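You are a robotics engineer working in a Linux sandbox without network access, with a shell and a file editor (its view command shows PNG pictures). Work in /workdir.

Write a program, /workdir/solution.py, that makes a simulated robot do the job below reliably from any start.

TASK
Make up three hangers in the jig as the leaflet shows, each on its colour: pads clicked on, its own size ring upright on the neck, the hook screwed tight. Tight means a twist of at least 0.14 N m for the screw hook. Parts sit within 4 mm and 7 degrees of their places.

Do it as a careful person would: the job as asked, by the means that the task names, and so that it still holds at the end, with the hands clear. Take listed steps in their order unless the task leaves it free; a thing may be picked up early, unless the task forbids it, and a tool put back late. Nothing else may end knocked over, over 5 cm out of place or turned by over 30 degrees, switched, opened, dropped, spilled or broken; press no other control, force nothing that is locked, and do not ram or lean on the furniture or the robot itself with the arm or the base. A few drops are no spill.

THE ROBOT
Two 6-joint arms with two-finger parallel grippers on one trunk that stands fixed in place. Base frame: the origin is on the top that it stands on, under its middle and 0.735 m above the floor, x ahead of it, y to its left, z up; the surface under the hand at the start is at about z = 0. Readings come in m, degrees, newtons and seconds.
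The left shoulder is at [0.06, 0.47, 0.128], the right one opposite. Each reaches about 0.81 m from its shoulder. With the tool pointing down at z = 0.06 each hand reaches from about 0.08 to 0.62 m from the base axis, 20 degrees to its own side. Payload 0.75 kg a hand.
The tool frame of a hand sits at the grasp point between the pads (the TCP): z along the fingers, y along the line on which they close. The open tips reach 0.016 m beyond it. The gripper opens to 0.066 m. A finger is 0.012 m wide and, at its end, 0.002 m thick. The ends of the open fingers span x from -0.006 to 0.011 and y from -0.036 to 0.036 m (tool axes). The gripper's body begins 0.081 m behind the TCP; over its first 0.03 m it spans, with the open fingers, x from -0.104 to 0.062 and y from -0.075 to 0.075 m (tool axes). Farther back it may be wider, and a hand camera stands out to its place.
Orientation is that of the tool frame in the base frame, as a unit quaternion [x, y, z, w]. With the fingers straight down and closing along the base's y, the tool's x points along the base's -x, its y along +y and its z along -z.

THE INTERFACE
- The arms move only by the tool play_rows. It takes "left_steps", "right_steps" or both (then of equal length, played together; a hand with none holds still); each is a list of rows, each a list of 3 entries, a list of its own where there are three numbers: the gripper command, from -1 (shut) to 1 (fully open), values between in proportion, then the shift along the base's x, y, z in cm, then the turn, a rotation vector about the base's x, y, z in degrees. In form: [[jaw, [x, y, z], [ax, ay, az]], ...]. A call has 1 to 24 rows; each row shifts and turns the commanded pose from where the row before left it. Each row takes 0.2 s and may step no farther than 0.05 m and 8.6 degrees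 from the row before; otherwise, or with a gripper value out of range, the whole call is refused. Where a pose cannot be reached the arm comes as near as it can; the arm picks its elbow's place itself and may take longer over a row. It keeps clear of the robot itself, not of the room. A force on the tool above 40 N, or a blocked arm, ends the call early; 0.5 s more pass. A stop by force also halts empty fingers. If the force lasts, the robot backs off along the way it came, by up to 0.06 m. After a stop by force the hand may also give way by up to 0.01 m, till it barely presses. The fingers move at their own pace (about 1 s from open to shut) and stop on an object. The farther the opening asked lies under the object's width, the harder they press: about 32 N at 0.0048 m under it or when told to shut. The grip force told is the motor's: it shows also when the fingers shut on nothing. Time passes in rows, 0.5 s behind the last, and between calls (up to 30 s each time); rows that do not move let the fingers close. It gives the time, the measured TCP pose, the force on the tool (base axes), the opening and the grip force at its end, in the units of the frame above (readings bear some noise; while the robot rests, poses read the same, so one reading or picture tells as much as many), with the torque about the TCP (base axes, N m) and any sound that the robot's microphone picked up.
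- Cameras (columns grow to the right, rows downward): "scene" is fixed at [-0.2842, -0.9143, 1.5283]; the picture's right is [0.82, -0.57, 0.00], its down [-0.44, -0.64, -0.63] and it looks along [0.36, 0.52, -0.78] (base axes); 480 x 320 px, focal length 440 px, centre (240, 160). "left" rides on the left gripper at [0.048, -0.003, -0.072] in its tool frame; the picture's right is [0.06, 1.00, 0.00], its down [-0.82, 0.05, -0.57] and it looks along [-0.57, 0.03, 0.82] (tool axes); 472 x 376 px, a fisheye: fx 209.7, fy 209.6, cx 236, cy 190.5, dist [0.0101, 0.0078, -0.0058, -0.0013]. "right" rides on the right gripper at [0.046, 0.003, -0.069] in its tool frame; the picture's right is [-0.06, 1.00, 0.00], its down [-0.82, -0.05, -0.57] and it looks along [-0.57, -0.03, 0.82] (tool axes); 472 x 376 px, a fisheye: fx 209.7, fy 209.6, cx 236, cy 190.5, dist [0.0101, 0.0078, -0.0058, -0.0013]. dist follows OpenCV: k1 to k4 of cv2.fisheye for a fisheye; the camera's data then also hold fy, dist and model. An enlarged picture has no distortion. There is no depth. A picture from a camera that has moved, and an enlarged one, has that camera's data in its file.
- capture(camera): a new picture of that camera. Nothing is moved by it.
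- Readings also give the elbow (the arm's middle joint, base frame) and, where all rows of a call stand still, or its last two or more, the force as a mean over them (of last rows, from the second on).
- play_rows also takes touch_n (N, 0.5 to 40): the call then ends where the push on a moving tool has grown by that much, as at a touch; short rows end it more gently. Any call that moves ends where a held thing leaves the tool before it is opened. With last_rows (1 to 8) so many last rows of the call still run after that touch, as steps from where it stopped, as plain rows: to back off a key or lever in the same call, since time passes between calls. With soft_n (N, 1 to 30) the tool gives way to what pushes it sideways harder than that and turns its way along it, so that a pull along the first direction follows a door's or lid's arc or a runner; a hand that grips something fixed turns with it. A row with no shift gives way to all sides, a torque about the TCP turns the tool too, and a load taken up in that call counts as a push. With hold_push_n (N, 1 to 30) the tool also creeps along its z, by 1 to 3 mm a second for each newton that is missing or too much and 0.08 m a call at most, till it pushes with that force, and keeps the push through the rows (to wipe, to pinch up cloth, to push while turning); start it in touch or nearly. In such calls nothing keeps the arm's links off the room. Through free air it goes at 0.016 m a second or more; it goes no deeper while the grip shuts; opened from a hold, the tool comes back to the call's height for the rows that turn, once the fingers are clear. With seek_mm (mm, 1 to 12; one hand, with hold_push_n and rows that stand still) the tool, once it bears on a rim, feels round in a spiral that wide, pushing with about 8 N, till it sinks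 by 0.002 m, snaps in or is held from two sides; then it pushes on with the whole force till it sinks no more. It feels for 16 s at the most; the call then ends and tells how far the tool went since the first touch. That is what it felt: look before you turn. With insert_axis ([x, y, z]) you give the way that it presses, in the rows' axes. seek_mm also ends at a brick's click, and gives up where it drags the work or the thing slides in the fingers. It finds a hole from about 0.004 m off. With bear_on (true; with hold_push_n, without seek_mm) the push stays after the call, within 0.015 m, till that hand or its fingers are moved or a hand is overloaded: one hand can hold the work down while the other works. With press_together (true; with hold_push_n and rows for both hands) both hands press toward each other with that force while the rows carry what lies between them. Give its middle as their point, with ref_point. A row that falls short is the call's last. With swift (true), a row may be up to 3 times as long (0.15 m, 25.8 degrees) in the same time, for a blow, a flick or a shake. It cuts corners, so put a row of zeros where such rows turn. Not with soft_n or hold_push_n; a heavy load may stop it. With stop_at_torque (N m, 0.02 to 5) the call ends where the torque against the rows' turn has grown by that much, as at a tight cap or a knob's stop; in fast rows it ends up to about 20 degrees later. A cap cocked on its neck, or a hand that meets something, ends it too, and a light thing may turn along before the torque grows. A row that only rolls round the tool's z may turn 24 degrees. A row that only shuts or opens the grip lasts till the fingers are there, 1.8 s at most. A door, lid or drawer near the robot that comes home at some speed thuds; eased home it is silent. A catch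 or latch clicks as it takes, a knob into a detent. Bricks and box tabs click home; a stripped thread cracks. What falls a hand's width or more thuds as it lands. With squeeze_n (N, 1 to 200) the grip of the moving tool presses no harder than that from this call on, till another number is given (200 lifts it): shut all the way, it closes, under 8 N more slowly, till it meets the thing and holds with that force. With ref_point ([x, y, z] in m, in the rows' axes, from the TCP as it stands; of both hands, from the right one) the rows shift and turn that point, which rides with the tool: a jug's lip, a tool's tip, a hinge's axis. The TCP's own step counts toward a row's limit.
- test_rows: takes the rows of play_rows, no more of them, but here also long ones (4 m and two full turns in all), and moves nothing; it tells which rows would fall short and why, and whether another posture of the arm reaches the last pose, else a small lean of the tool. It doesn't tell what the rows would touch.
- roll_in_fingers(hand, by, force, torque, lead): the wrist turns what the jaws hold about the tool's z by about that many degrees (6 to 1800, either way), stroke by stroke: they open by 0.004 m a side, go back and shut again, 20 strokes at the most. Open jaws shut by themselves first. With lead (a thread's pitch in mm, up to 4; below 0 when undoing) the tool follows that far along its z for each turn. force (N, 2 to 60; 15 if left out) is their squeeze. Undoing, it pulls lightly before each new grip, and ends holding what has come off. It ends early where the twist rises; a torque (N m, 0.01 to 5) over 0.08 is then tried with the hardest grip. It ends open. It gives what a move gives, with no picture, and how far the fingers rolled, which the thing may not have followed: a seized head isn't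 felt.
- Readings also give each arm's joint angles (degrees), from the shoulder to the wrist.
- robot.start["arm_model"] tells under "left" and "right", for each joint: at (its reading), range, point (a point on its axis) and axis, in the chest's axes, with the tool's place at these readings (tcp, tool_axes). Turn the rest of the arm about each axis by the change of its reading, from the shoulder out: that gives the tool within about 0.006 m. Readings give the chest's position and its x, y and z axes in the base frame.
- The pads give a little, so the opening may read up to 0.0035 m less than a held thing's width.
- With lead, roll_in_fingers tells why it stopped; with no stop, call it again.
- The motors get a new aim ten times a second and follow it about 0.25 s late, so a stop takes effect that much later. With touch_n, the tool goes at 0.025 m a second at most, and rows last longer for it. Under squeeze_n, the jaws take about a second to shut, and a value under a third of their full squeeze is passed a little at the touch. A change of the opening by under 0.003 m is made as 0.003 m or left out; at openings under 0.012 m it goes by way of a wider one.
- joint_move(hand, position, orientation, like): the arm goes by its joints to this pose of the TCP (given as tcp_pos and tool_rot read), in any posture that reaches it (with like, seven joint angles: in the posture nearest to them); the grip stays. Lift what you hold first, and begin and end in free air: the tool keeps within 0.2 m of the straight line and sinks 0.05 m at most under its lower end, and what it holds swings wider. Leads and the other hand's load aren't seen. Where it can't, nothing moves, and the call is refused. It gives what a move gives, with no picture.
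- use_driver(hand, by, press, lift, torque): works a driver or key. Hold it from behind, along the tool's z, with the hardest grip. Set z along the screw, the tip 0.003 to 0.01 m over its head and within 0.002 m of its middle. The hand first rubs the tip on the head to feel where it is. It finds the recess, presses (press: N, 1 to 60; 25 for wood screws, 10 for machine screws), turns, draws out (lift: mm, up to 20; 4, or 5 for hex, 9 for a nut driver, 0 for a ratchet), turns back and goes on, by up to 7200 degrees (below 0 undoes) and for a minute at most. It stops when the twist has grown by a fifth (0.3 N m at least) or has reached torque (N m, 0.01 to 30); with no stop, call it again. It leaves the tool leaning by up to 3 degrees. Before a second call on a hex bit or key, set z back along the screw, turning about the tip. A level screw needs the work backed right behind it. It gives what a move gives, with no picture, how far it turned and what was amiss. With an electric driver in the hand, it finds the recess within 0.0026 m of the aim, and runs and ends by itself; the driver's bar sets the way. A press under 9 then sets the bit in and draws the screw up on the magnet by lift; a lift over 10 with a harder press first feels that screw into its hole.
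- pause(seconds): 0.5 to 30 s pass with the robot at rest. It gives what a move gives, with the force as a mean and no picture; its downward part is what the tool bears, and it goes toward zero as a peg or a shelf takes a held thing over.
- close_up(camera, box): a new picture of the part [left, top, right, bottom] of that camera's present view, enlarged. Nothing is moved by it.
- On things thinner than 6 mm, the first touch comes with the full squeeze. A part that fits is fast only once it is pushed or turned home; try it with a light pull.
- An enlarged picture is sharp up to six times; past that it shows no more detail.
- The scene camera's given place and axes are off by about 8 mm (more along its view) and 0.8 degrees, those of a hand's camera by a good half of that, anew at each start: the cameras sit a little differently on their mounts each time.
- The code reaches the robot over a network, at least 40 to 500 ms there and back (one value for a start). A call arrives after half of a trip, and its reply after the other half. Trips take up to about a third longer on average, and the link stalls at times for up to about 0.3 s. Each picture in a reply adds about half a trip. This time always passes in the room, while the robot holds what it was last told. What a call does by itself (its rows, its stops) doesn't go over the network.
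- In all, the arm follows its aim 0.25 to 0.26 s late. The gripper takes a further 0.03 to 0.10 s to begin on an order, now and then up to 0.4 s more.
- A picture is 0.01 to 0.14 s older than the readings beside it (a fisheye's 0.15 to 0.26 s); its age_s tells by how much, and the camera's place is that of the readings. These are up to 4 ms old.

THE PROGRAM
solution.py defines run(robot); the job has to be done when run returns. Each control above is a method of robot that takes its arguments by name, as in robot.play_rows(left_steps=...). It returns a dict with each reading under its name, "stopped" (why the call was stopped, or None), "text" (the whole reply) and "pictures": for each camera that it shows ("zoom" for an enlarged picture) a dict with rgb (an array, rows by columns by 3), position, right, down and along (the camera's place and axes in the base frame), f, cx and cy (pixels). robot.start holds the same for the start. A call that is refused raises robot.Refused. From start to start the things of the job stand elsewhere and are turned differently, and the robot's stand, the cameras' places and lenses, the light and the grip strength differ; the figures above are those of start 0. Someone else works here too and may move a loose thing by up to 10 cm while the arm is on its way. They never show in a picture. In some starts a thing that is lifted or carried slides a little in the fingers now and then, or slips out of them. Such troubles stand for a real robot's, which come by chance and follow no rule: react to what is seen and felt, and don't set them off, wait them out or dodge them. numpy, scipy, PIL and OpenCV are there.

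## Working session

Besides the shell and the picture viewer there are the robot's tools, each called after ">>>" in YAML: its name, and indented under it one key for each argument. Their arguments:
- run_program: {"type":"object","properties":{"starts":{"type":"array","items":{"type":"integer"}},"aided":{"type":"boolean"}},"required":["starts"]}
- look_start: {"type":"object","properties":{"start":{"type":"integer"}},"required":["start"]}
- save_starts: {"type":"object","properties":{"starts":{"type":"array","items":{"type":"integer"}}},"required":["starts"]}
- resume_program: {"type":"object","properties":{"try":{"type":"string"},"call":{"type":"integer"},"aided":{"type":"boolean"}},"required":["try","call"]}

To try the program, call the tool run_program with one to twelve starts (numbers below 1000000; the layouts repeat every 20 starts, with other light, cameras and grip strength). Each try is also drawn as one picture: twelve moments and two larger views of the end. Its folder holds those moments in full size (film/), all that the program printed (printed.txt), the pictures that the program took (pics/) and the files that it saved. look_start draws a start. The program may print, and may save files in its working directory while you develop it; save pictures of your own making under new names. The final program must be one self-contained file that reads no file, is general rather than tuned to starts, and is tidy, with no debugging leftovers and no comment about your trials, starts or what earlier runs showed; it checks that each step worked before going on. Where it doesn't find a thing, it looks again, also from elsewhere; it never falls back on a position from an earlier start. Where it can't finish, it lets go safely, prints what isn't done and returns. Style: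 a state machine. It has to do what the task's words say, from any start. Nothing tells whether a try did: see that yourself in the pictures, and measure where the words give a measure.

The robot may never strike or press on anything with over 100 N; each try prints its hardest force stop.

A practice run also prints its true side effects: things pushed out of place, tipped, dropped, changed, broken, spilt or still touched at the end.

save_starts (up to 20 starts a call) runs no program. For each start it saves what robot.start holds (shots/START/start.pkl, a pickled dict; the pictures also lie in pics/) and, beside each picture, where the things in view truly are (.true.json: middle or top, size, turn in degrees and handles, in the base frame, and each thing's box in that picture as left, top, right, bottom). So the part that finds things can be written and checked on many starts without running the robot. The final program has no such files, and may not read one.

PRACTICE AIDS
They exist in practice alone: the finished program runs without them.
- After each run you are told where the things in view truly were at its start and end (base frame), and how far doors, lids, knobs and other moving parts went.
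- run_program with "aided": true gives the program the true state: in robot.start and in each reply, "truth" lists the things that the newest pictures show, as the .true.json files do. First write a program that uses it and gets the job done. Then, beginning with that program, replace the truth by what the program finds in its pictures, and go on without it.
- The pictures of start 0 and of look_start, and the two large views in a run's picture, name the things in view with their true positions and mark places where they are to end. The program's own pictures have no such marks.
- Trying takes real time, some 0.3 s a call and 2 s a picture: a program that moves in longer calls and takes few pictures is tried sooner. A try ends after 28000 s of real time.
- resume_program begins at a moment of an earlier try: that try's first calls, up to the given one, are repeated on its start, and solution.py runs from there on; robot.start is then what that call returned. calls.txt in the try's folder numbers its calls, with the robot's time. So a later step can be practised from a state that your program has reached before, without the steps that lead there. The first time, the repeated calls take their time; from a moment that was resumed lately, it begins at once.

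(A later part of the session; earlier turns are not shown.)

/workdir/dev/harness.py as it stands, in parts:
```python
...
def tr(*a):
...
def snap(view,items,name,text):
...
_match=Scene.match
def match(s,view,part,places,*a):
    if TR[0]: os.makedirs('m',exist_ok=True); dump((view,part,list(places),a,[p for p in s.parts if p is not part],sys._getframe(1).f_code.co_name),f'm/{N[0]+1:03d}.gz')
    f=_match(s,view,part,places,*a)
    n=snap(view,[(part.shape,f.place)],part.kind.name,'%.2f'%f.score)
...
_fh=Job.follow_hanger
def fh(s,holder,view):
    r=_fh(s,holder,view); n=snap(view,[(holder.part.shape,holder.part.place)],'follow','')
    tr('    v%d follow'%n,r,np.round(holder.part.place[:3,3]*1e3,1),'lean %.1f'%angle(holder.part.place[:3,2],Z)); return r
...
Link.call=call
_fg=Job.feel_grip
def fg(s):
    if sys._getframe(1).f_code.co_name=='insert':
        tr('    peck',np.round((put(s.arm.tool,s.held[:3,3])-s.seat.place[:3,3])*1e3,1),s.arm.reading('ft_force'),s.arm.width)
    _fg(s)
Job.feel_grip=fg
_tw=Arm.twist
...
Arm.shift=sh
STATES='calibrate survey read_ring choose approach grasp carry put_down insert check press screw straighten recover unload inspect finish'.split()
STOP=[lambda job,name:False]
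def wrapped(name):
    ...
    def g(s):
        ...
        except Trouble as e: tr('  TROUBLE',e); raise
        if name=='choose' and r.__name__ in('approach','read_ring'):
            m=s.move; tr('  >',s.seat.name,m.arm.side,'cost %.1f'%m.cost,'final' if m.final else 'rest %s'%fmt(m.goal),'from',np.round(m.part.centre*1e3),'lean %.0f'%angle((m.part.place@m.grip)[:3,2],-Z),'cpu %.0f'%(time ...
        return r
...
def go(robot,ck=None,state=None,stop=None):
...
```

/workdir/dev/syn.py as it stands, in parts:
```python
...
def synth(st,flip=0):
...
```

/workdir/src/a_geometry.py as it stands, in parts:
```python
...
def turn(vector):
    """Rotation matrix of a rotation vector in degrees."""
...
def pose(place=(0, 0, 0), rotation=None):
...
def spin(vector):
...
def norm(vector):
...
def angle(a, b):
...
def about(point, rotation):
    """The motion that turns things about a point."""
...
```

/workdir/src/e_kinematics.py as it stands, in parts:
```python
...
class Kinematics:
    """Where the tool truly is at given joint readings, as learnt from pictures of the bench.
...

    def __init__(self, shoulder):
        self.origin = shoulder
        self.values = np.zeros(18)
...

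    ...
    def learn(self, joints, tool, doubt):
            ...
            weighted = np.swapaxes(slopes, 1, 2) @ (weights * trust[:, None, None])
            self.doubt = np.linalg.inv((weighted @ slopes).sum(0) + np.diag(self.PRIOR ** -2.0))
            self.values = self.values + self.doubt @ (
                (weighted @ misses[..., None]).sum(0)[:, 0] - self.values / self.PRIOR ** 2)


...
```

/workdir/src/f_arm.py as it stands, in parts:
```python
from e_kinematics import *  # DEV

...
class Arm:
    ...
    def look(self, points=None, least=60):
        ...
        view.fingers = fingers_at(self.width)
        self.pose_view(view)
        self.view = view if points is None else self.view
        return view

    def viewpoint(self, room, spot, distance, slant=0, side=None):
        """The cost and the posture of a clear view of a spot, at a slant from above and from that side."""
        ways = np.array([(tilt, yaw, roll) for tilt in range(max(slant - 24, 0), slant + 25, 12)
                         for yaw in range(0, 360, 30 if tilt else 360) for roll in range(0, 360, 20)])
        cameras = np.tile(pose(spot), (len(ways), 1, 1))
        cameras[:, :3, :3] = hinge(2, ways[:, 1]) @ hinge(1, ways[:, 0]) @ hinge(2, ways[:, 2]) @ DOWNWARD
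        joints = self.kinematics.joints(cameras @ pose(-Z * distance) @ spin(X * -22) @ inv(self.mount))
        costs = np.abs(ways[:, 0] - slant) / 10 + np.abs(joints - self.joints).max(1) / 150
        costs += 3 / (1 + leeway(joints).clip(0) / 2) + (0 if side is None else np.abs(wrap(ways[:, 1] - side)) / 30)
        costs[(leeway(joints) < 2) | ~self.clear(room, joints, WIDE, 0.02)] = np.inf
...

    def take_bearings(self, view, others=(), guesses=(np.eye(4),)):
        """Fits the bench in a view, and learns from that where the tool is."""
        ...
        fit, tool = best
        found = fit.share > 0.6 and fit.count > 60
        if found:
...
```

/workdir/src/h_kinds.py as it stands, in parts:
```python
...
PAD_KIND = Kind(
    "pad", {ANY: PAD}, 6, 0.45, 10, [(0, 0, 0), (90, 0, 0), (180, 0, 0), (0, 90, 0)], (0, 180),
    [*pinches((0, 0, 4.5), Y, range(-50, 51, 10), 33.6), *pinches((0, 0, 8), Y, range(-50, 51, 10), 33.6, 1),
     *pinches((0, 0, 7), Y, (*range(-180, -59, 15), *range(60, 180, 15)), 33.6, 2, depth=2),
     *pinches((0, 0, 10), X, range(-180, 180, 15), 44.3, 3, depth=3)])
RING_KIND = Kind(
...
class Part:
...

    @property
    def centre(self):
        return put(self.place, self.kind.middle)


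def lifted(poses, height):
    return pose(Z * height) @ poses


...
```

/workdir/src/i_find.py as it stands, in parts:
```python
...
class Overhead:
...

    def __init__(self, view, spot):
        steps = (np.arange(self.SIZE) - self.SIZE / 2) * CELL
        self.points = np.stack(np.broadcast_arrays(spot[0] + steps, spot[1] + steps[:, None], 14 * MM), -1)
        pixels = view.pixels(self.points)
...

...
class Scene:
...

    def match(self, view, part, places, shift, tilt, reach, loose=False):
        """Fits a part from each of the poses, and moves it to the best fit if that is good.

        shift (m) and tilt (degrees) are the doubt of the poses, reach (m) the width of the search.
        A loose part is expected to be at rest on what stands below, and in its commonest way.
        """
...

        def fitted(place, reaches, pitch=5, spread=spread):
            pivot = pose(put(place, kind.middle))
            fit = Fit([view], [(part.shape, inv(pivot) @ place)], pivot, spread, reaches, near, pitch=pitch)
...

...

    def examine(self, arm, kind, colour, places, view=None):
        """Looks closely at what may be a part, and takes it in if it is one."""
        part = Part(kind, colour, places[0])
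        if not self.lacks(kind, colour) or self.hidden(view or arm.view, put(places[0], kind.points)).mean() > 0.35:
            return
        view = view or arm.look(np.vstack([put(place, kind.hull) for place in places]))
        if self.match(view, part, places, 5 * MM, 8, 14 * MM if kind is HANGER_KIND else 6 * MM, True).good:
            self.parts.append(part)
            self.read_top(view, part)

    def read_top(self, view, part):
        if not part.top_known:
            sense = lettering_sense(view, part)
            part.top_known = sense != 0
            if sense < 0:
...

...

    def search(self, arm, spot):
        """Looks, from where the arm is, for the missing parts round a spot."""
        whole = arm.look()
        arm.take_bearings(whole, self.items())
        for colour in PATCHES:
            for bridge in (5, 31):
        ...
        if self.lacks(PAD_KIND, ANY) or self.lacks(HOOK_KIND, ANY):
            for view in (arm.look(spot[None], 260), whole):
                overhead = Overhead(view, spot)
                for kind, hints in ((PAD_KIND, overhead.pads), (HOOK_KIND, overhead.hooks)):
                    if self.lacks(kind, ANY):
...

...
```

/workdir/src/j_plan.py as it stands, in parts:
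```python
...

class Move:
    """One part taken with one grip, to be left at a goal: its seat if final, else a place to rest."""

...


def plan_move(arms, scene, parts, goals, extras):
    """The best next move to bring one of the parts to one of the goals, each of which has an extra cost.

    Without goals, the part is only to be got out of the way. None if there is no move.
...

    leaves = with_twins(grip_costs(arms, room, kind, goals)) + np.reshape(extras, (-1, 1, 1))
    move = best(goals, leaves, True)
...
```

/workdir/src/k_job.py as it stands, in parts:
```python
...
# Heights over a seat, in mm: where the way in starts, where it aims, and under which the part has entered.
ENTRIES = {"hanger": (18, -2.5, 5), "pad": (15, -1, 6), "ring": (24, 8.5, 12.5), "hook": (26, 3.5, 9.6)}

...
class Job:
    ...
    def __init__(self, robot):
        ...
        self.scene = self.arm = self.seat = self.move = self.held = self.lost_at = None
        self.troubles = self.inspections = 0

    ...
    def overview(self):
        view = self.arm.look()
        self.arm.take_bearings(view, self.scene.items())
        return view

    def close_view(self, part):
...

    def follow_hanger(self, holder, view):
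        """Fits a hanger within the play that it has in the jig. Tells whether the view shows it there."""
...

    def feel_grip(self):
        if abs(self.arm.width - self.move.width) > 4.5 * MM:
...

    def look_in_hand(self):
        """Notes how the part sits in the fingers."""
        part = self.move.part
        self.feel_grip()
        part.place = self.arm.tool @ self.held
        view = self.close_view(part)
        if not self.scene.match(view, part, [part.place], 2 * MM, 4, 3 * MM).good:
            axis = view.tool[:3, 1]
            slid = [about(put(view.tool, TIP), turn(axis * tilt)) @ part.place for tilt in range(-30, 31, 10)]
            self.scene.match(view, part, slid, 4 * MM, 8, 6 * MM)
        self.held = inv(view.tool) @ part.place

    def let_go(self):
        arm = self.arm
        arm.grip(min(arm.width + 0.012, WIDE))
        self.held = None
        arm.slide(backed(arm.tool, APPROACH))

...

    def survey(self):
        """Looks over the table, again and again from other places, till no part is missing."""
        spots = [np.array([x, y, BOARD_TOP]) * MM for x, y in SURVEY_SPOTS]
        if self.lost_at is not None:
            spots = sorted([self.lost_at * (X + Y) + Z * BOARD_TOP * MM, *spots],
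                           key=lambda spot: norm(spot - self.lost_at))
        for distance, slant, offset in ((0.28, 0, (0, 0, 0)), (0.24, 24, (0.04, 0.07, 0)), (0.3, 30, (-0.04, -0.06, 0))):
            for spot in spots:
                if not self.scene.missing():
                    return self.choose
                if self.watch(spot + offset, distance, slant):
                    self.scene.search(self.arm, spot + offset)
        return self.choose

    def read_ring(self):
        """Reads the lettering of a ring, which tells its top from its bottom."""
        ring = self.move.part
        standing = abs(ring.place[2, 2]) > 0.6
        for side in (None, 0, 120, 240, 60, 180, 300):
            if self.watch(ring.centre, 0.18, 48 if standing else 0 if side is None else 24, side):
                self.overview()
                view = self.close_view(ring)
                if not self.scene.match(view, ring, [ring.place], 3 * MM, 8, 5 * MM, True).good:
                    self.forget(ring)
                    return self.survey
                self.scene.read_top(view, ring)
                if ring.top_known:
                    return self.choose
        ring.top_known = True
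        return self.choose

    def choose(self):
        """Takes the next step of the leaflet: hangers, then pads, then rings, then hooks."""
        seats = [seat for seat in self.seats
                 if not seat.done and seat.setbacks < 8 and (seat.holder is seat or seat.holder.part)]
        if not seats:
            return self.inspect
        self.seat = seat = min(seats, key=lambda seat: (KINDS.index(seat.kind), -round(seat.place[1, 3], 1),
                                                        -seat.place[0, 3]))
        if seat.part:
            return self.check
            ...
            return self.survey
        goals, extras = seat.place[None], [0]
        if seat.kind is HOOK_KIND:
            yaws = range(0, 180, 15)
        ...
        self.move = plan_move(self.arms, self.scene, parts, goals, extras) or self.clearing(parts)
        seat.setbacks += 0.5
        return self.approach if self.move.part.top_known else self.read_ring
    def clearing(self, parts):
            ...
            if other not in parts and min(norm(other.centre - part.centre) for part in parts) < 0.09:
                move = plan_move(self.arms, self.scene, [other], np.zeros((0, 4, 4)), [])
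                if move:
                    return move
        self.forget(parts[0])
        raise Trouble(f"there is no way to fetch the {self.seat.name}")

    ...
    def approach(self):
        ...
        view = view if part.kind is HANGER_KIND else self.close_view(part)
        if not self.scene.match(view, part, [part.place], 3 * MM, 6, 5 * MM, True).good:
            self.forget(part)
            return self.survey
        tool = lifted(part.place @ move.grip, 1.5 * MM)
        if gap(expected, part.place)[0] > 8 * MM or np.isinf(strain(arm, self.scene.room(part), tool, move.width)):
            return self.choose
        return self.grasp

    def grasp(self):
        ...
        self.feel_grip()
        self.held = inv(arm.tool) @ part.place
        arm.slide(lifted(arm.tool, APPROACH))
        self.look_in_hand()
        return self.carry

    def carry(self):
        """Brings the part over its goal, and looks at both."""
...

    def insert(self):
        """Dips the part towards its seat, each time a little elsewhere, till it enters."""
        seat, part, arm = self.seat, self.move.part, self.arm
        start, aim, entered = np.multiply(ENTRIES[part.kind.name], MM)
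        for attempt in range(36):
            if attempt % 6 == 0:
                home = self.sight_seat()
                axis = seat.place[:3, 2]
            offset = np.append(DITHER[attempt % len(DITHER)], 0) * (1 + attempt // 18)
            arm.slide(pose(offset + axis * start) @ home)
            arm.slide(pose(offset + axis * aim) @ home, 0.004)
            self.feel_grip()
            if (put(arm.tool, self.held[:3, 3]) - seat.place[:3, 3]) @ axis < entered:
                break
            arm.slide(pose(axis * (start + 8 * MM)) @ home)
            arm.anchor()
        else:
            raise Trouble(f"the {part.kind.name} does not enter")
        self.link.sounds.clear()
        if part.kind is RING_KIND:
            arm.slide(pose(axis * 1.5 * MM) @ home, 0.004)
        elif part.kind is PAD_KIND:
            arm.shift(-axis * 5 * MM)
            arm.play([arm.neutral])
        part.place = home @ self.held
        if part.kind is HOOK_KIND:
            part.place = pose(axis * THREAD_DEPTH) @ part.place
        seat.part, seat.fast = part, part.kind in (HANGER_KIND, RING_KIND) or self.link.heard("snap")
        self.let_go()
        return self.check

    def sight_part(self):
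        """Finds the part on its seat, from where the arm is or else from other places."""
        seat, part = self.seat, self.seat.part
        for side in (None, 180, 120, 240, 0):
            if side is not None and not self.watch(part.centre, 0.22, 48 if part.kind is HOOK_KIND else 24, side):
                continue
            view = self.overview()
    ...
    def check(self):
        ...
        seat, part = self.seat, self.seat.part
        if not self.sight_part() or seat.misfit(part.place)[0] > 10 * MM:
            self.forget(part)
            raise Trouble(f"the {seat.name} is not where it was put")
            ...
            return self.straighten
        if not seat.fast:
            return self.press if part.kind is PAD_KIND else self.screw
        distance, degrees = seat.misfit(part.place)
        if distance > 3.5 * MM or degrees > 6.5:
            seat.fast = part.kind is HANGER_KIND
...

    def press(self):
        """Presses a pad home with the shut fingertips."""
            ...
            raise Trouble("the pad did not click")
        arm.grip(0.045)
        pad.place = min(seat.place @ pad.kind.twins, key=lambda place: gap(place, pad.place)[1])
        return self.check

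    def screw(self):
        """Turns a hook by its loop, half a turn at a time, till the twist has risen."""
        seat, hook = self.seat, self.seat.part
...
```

```bash
cd /workdir; cat > dev/ed.py <<'E'
def edit(name,*pairs):
    p='/workdir/src/'+name+'.py'; s=open(p).read()
    for pair in pairs:
        if len(pair)==2:
            a,b=pair; assert s.count(a)==1,(name,s.count(a),a[:70]); s=s.replace(a,b)
        else:
            a,z,b=pair; assert s.count(a)==1,(name,s.count(a),a[:70]); i=s.index(a); j=s.index(z,i+1); s=s[:i]+b+s[j:]
    open(p,'w').write(s)
E
cd dev; python3 - <<'E'
from ed import edit
edit('e_kinematics',
('''    def __init__(self, shoulder):
''','''    @property
    def shoulder''','''    def __init__(self, shoulder, values=np.zeros(18), doubt=np.diag(PRIOR ** 2)):
        self.origin, self.values, self.doubt = shoulder, values, doubt
        self.first_values, self.first_weight = values, np.linalg.inv(doubt)
        self.sightings = []

    def loosened(self):
        """The same knowledge of the arm, for a bench that may have been pushed aside."""
        slip = np.concatenate([[0.01, 0.01, 0, 0, 0, math.radians(1)], np.zeros(12)])
        return Kinematics(self.origin, self.values, self.doubt + np.diag(slip ** 2))

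'''),
("np.diag(self.PRIOR ** -2.0))","self.first_weight)"),
("""            self.values = self.values + self.doubt @ (
                (weighted @ misses[..., None]).sum(0)[:, 0] - self.values / self.PRIOR ** 2)""",
"""            self.values = self.values + self.doubt @ (
                (weighted @ misses[..., None]).sum(0)[:, 0] - self.first_weight @ (self.values - self.first_values))"""))
edit('f_arm',
("def take_bearings(self, view, others=(), guesses=(np.eye(4),)):","def take_bearings(self, view, others=(), guesses=(np.eye(4),), least=0.6):"),
("found = fit.share > 0.6 and fit.count > 60","found = fit.share > least and fit.count > 60 and gap(tool, view.tool)[0] < 4.5 * norm(spread[:3])"),
("""        self.pose_view(view)
        return found
""","""        self.pose_view(view)
        return found

    def overview(self, others):
        \"\"\"A whole picture, set right by the bench in it even if the bench has shifted.\"\"\"
        view, known = self.look(), self.kinematics
        if not self.take_bearings(view, others):
            self.kinematics = known.loosened()
            if not self.take_bearings(view, others, least=0.72):
                self.kinematics = known
                self.pose_view(view)
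        return view
"""))
edit('h_kinds',('{ANY: PAD}, 6, 0.45,','{ANY: PAD}, 6, 0.56,'),("range(-50, 51, 10), 33.6), *pinches((0, 0, 8), Y, range(-50, 51, 10), 33.6, 1)","range(-50, 51, 10), 33.6), *pinches((0, 0, 8), Y, range(-50, 51, 10), 33.6, 1)"),("15), 44.3, 3","15), 45, 3"))
edit('i_find',
("def __init__(self, view, spot):","def __init__(self, view, spot, height):"),
("steps[:, None], 14 * MM)","steps[:, None], height)"),
("def match(self, view, part, places, shift, tilt, reach, loose=False):","def match(self, view, part, places, shift, tilt, reach, loose=False, axes=None):"),
("shift (m) and tilt (degrees) are the doubt of the poses, reach (m) the width of the search.\n","shift (m) and tilt (degrees) are the doubt of the poses, in the given axes or the world's;\n        reach (m) is the width of the search.\n"),
("pivot = pose(put(place, kind.middle))","pivot = pose(put(place, kind.middle), axes)"),
('''    def examine(self''','''    def read_top''','''    def examine(self, arm, kind, colour, places, view=None):
        """Looks closely at what may be a part. If it is one, and a new one, takes it in and returns it."""
        part = Part(kind, colour, places[0])
        if not self.lacks(kind, colour) or self.hidden(view or arm.view, put(places[0], kind.points)).mean() > 0.35:
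            return None
        view = view or arm.look(np.vstack([put(place, kind.hull) for place in places]))
        fit = self.match(view, part, places, 5 * MM, 8, 14 * MM if kind is HANGER_KIND else 6 * MM, True)
        if not fit.good or self.hidden(view, put(part.place, kind.points)).mean() > 0.5:
            return None
        self.parts.append(part)
        self.read_top(view, part)
        return part

'''),
('''    def search(self, arm, spot):
        """Looks, from where the arm is, for the missing parts round a spot."""
        whole = arm.look()
        arm.take_bearings(whole, self.items())
''','''    def search(self, arm, spot, heights):
        """Looks, from where the arm is, for the missing parts round a spot, at about these heights."""
        whole = arm.overview(self.items())
'''),
('''            for view in (arm.look(spot[None], 260), whole):
                overhead = Overhead(view, spot)
''','''            for view, height in itertools.product((arm.look(spot[None], 260), whole), heights):
                overhead = Overhead(view, spot, height)
'''))
edit('j_plan',
('''class Move:''','''def ease(arms, room, part):
    """The least strain with which a part can be taken."""
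    return (grip_costs(arms, room, part.kind, part.place[None]) + part.kind.costs).min()


class Move:'''),
('''def plan_move(arms, scene, parts, goals, extras):
    """The best next move to bring one of the parts to one of the goals, each of which has an extra cost.
''','''def plan_move(arms, scene, parts, goals=np.zeros((0, 4, 4))):
    """The best next move to bring one of the parts to one of the goals.
'''),
(" + np.reshape(extras, (-1, 1, 1))",""))
edit('k_job',
('"pad": (15, -1, 6)','"pad": (15, 0.5, 5)'),
("self.troubles = self.inspections = 0","self.troubles = self.inspections = self.surveys = 0\n        self.awkward = None"),
('''        view = self.arm.look()
        self.arm.take_bearings(view, self.scene.items())
        return view
''','''        return self.arm.overview(self.scene.items())
'''),
('''    def follow_hanger''','''    def feel_grip''','''    def follow_hanger(self, holder, *views):
        """Fits a hanger within its play in the jig, upright or fallen against a rail. Tells whether it is there."""
        hanger, best = holder.part, None
        upright = min(holder.place @ hanger.kind.twins, key=lambda place: gap(place, hanger.place)[1])
        for lean in (0, -7, 7):
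            spread = np.array([0.8 * MM, 0.5 * MM, 0.1 * MM, 1.5 if lean else 0.2, 0.05, 0.2])
            fit = Fit(views, [(hanger.shape, np.eye(4))], upright @ spin(X * lean), spread, (14, 7, 4, 3),
                      self.scene.items(hanger))
            if best is None or fit.share > best.share + 0.04:
                best = fit
            if best.share > 0.85:
                break
        if best.share > 0.5 and best.count > 30:
            self.place_hanger(holder, best.pivot)
            return True
        return False

'''),
('''    def look_in_hand''','''    def let_go''','''    def look_in_hand(self):
        """Notes how the part sits in the fingers, between which it may have slid. Returns the view."""
        part = self.move.part
        self.feel_grip()
        part.place = expected = self.arm.tool @ self.held
        view = self.close_view(part)
        axes = view.tool[:3, :3]
        fit = self.scene.match(view, part, [expected], np.array([2, 0.7, 2]) * MM, (3, 5, 3), 3 * MM, axes=axes)
        if fit.score < part.kind.least_share + 0.2:
            slid = [about(put(view.tool, TIP), turn(axes[:, 1] * tilt)) @ expected for tilt in range(-30, 31, 10)]
            wider = self.scene.match(view, part, slid, np.array([5, 1, 5]) * MM, (5, 8, 5), 7 * MM, axes=axes)
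            fit = wider if wider.score > fit.score + 0.05 else fit
        part.place = fit.place if fit.good else expected
        self.held = inv(view.tool) @ part.place
        return view

'''),
('''    def survey(self)''','''    def read_ring''','''    def survey(self):
        """Looks over the table, again and again from other places, till no part is missing."""
        spots = [np.array([x, y, BOARD_TOP]) * MM for x, y in SURVEY_SPOTS]
        if self.lost_at is not None:
            self.search_seats()
            spots = sorted([self.lost_at * (X + Y) + Z * BOARD_TOP * MM, *spots],
                           key=lambda spot: norm(spot - self.lost_at))
        self.surveys += 1
        for distance, slant, offset in ((0.28, 0, 0), (0.24, 24, 0.08), (0.3, 30, -0.08)):
            for spot in spots:
                if not self.scene.missing():
                    return self.choose
                spot = spot + turn(Z * 55 * self.surveys) @ X * offset
                on_jig = self.lost_at is not None and abs(spot[1]) < 0.25
                if self.watch(spot, distance, slant):
                    self.scene.search(self.arm, spot, (14 * MM, 42 * MM) if on_jig else (14 * MM,))
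        return self.choose

    def search_seats(self):
        """A part that was lost near its seat may have come to rest on it."""
        for seat in self.seats:
            if (seat.holder is not seat and seat.holder.part and not seat.part
                    and self.scene.lacks(seat.kind, seat.colour) and norm(seat.place[:3, 3] - self.lost_at) < 0.07
                    and self.watch(put(seat.place, seat.kind.middle), 0.22, 36)):
                self.follow_hanger(seat.holder, self.overview())
                turns = [Z * yaw for yaw in range(0, 360, 20)] if seat.kind is HOOK_KIND else np.outer((0, -20, 20), Y)
                places = [lifted(seat.place, height * MM) @ spin(way) for height in (6, 0, 15) for way in turns]
                part = self.scene.examine(self.arm, seat.kind, seat.colour, places)
                if part and part.top_known and np.less(seat.misfit(part.place), (9 * MM, 10)).all():
                    seat.part, seat.fast = part, seat.kind is RING_KIND

    def make_room(self):
        """Moves aside the small parts that would be hard to get at once the jig is full."""
        if self.awkward is None:
            full = Room([(seat.kind.shapes[seat.colour], seat.home) for seat in self.seats], self.scene.ground)
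            self.awkward = [part for part in self.loose() if part.kind is not HANGER_KIND and
                            ease(self.arms, full, part) > ease(self.arms, self.scene.room(part), part) + 2 * REGRIP]
        while self.awkward:
            part = self.awkward.pop()
            self.move = part in self.scene.parts and plan_move(self.arms, self.scene, [part])
            if self.move:
                return self.approach
        return self.choose

'''),
('''        seats = [seat for seat in self.seats
''','''        if self.awkward != []:
            return self.make_room
        seats = [seat for seat in self.seats
'''),
('''        goals, extras = seat.place[None], [0]
''','''        seat.setbacks += 0.5''','''        goals = seat.place[None]
        if seat.kind is HOOK_KIND:
            yaws = range(0, 180, 180 if seat.setbacks < 3 else 15)
            goals = np.array([lifted(seat.place, THREAD_DEPTH) @ spin(Z * yaw) for yaw in yaws])
        self.move = plan_move(self.arms, self.scene, parts, goals) or self.clearing(parts)
'''),
("[other], np.zeros((0, 4, 4)), [])","[other])"),
('''        self.forget(parts[0])
        raise Trouble(f"there is no way''','''        if self.seat.setbacks > 3:
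            self.forget(parts[0])
        raise Trouble(f"there is no way'''),
('''        if not self.scene.match(view, part, [part.place], 3 * MM, 6, 5 * MM, True).good:
            self.forget(part)
            return self.survey
        tool = lifted(part.place @ move.grip, 1.5 * MM)
        if gap(expected, part.place)[0] > 8 * MM or np.isinf(strain(arm, self.scene.room(part), tool, move.width)):
            return self.choose
        return self.grasp
''','''        places = [expected]
        if part.kind is PAD_KIND:
            places.append(expected @ about(part.kind.middle, turn(X * 180)))
        if not self.scene.match(view, part, places, 3 * MM, 6, 5 * MM, True).good:
            self.forget(part)
            return self.survey
        room, tool = self.scene.room(part), lifted(part.place @ move.grip, 1.5 * MM)
        if gap(expected, part.place)[0] > 8 * MM or np.isinf(strain(arm, room, tool, move.width)):
            return self.choose
        if not room.admits(tool, arm.opening, 2 * MM, 0):
            arm.grip(move.width + 7 * MM)
        return self.grasp
'''),
('''        self.held = inv(arm.tool) @ part.place
        arm.slide(lifted''','''        held = inv(arm.tool) @ part.place
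        self.held = pose(-Y * (held @ move.grip)[1, 3]) @ held
        arm.slide(lifted'''),
('''        self.look_in_hand()
        if seat.holder is not seat:
            self.follow_hanger(seat.holder, view)
''','''        close = self.look_in_hand()
        if seat.holder is not seat:
            self.follow_hanger(seat.holder, view, close)
'''),
('''    def insert(self)''','''    def sight_part''','''    def insert(self):
        """Dips the part towards its seat, each time a little elsewhere, till it enters."""
        seat, part, arm = self.seat, self.move.part, self.arm
        start, aim, entered = np.multiply(ENTRIES[part.kind.name], MM)
        self.link.sounds.clear()
        for attempt in range(30):
            if attempt % 5 == 0:
                home = self.sight_seat()
                axis = seat.place[:3, 2]
            offset = np.append(DITHER[attempt % len(DITHER)], 0) * (1 + attempt // 18)
            arm.slide(pose(offset + axis * start) @ home)
            if self.height_over_seat() > start + 4 * MM:
                raise Trouble(f"something is in the way of the {seat.name}")
            arm.slide(pose(offset + axis * aim) @ home, 0.004)
            if self.link.heard("snap") or self.height_over_seat() < entered:
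                break
            arm.slide(pose(axis * (start + 8 * MM)) @ home)
            arm.anchor()
        else:
            raise Trouble(f"the {part.kind.name} does not enter")
        if part.kind is RING_KIND:
            arm.slide(pose(axis * 1.5 * MM) @ home, 0.004)
        elif part.kind is PAD_KIND:
            arm.shift(-axis * 5 * MM)
            arm.play([arm.neutral])
        part.place = home @ self.held
        if part.kind is HOOK_KIND:
            part.place = pose(axis * THREAD_DEPTH) @ part.place
        seat.part, seat.fast = part, part.kind in (HANGER_KIND, RING_KIND) or self.link.heard("snap")
        self.let_go()
        return self.check

    def height_over_seat(self):
        self.feel_grip()
        return put(inv(self.seat.place) @ self.arm.tool, self.held[:3, 3])[2]

'''),
('''        if not self.sight_part() or seat.misfit(part.place)[0] > 10 * MM:
''','''    def press(self)''','''        seen = self.sight_part() and seat.misfit(part.place)[0] < 10 * MM
        if not (seen or seat.fast and part.kind in (PAD_KIND, HOOK_KIND)):
            self.forget(part)
            raise Trouble(f"the {seat.name} is not where it was put")
        if angle(seat.holder.part.place[:3, 2], Z) > 3.5 and seat.setbacks < 6:
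            return self.straighten
        if not seat.fast:
            return self.press if part.kind is PAD_KIND else self.screw
        distance, degrees = seat.misfit(part.place)
        if distance > 3.5 * MM or degrees > 6.5:
            if part.kind is RING_KIND:
                seat.part = None
            raise Trouble(f"the {seat.name} is off by {distance / MM:.1f} mm and {degrees:.0f} degrees")
        seat.done = True
        return self.choose

'''),
('''        if not seat.fast:
            raise Trouble("the pad did not click")
        arm.grip(0.045)
''','''        arm.grip(0.045)
        if not seat.fast:
            if seat.setbacks % 2 >= 1:
                seat.part = None
            raise Trouble("the pad did not click")
'''),
('''    @property
    def place(self):''','''    @property
    def home(self):
        """Where the seat is meant to be."""
        return self.offset if self.holder is self else self.holder.offset @ self.offset

    @property
    def place(self):
        """Where the seat is, as its hanger stands."""'''),
)
s=open('harness.py').read()
s=s.replace("def match(s,view,part,places,*a):","def match(s,view,part,places,*a,**k):").replace("f=_match(s,view,part,places,*a)","f=_match(s,view,part,places,*a,**k)")
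s=s.replace("def fh(s,holder,view):\n    r=_fh(s,holder,view); n=snap(view,","def fh(s,holder,*views):\n    r=_fh(s,holder,*views); n=snap(views[-1],")
s=s.replace("""_fg=Job.feel_grip
def fg(s):
    if sys._getframe(1).f_code.co_name=='insert':
        tr('    peck',np.round((put(s.arm.tool,s.held[:3,3])-s.seat.place[:3,3])*1e3,1),s.arm.reading('ft_force'),s.arm.width)
    _fg(s)
Job.feel_grip=fg""","""_fg=Job.height_over_seat
def fg(s):
    import linecache; fr=sys._getframe(1)
    if 'entered' in linecache.getline(fr.f_code.co_filename,fr.f_lineno):
        tr('    peck',np.round((put(s.arm.tool,s.held[:3,3])-s.seat.place[:3,3])*1e3,1),s.arm.reading('ft_force'),s.arm.width)
    return _fg(s)
Job.height_over_seat=fg""")
s=s.replace("STATES='calibrate survey","STATES='calibrate survey make_room").replace("if name=='choose' and r.__name__","if name in('choose','make_room') and r.__name__").replace("tr('  >',s.seat.name,","tr('  >',s.seat.name if name=='choose' else 'aside '+m.part.kind.name,")
open('harness.py','w').write(s)
E
cat > t39.py <<'E'
from syn import *
import harness
harness.dump=lambda *a:None
def simulate(st,flip):
    job=synth(st,flip); job.awkward=None; job.surveys=0; out=[]; job.link.robot=type('R',(),dict(n=0))
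    state=job.choose
    for _ in range(80):
        try: state=state()
        except Trouble as e:
            out.append('!%s'%str(e)[-22:]); job.seat.setbacks+=1; state=job.choose; continue
        if state.__name__ in('inspect','survey'): break
        if state.__name__=='approach':
            m=job.move; k=m.part.kind; take=strain(m.arm,job.scene.room(m.part),m.part.place@m.grip,m.width)
            goals=m.goal@k.twins; c=strain(m.arm,job.scene.room(m.part),goals@m.grip,m.width)
            tag=k.name[0].replace('h','H' if k is HANGER_KIND else 'k')
            if take>6 or c.min()>6 or not m.final: out.append('%s%s%s%.0f/%.0f'%('' if m.final else 'A' if job.seat is None else 'R',tag,m.arm.side[0],take,c.min())+('@%d,%d'%tuple(m.part.centre[:2]*1e3) if take>6 else ''))
            m.part.place=goals[np.argmin(c)]
            if m.final: job.seat.part=m.part; job.seat.done=True
            state=job.choose
    print(st,flip,sum(s.done for s in job.seats),' '.join(out),flush=True)
for st in map(int,sys.argv[1:]): simulate(st,st%2)
E
(OMP_NUM_THREADS=1 python3 t39.py $(seq 0 9) > /tmp/a.txt 2>&1 &  OMP_NUM_THREADS=1 python3 t39.py $(seq 10 19) > /tmp/b.txt 2>&1; wait); cat /tmp/a.txt /tmp/b.txt
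```

```text
0 0 15 Akr3/1 Rpr0/0 Rpr0/0 Rpr3/1 Rkr0/0
1 1 8 Rpr0/0 Rpr0/0
2 0 15 Apl1/0
3 1 15 Rpr0/0 Rpr0/0 Rkr1/0
4 0 15 Rpr0/0 Rpr0/0 Rkr0/0
5 1 15 Rpr0/0 Rpr0/0 Rpr1/0 Rpr0/0 Rkr0/0
6 0 15 Rpr0/0 Rpr0/0 Rpr0/0 Rkr0/0
7 1 15 Rpr0/0 Rpr0/0 Rkr0/0 Rkr0/0
8 0 15 Akl2/1 Rpr0/0 Rkr0/0
9 1 15 Rpr0/0 Rpr0/0 Rpr0/0 Rkr0/1 Rkr1/1
10 0 15 Apl4/2 Rpr1/1 Rkr0/0 Rkr0/0
11 1 15 Arl1/1 Rpr0/0 Rpr0/0 Rpr1/0 Rkr0/0 Rkr0/0
12 0 15 Rpr0/0 Rkr0/0
13 1 15 Rkr0/0 Rkr1/0
14 0 15 Rpr0/0 Rpr1/0 Rpr1/0 Rpr1/0 Rkr0/0
15 1 15 Rpr0/0 rr6/0@141,-54
16 0 15 Rpr0/0 Rpr0/0 Rkr0/0 Rkr0/0
17 1 15 Rpr0/0 Rpr0/0 Rkl0/0 Rkr1/0
18 0 15 Rpr0/0 Rpr1/0 Rkr0/0
19 1 15 Rpr0/0 Rpr0/0 Rpr0/0 Rpr1/1 Rkr0/0
```

```bash
cd /workdir/dev; python3 - <<'E'
from ed import edit
edit('k_job',
("        self.setbacks = 0\n","        self.setbacks = self.presses = 0\n"),
("            if seat.setbacks % 2 >= 1:\n","            seat.presses += 1\n            if seat.presses % 2 == 0:\n"))
E
cat > build.py <<'E'
import glob,re,sys
HEAD='''"""Makes up three hangers in the jig: hangers in, pads clicked on, rings on the necks, hooks screwed tight.

The hand cameras find everything by fitting the edges of known shapes. The arms are calibrated on the jig,
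and each part is looked at before it is taken, in the hand, and after it has been fitted.
The state machine is the class Job, at the end of the file.
"""
'''
out=HEAD
for f in sorted(glob.glob('/workdir/src/[a-k]_*.py')):
    out+=''.join(l for l in open(f) if not l.rstrip().endswith('# DEV'))
open(sys.argv[1] if len(sys.argv)>1 else '/workdir/solution.py','w').write(out)
E
python3 build.py /tmp/s.py; python3 -c "import sys; sys.path.insert(0,'/tmp'); import s"; python3 truth.py | sed -n '/--- 1 /,/other/p' | cut -c1-200
cat > /workdir/solution.py <<'E'
import sys; sys.path.insert(0,'/workdir/dev')
from harness import *
def run(robot): go(robot,stop=lambda job,name:job.troubles>=5 or job.link.robot.n>2000)
E
```

```text
--- 1 [0.3465, 0.0641, 0.2253] [0.2963, -0.295, 0.305] [-0.0606  0.5374  0.9996] 321.8
   jig h 370,40,27 y-90 t0
   hanger b 370,255,55 y0 t0 | r 364,457,51 y163 t3 | y 370,317,55 y0 t0
   ring b 219,-64,19 y66 t0 | r 427,-371,19 y-71 t0 | y 410,-170,19 y-126 t0
   pad s 211,8,22 y-146 t0 | s 196,-365,17 y78 t27 | s 219,-232,22 y-127 t0 | s 350,-302,22 y-40 t0 | s 351,-378,22 y102 t0
   hook s 211,-117,13 y31 t90 | s 394,-221,18 y9 t96 | s 484,-366,13 y-141 t90
  other [{'name': 'black work board', 'centre': [0.37, 0.04, 0.013], 'size': [0.84, 0.33, 0.025], 'yaw': -90.0, 'tilt': 0, 'foot_top_z': [0.0, 0.025], 'box': [183, 4, 476, 202]}]
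```

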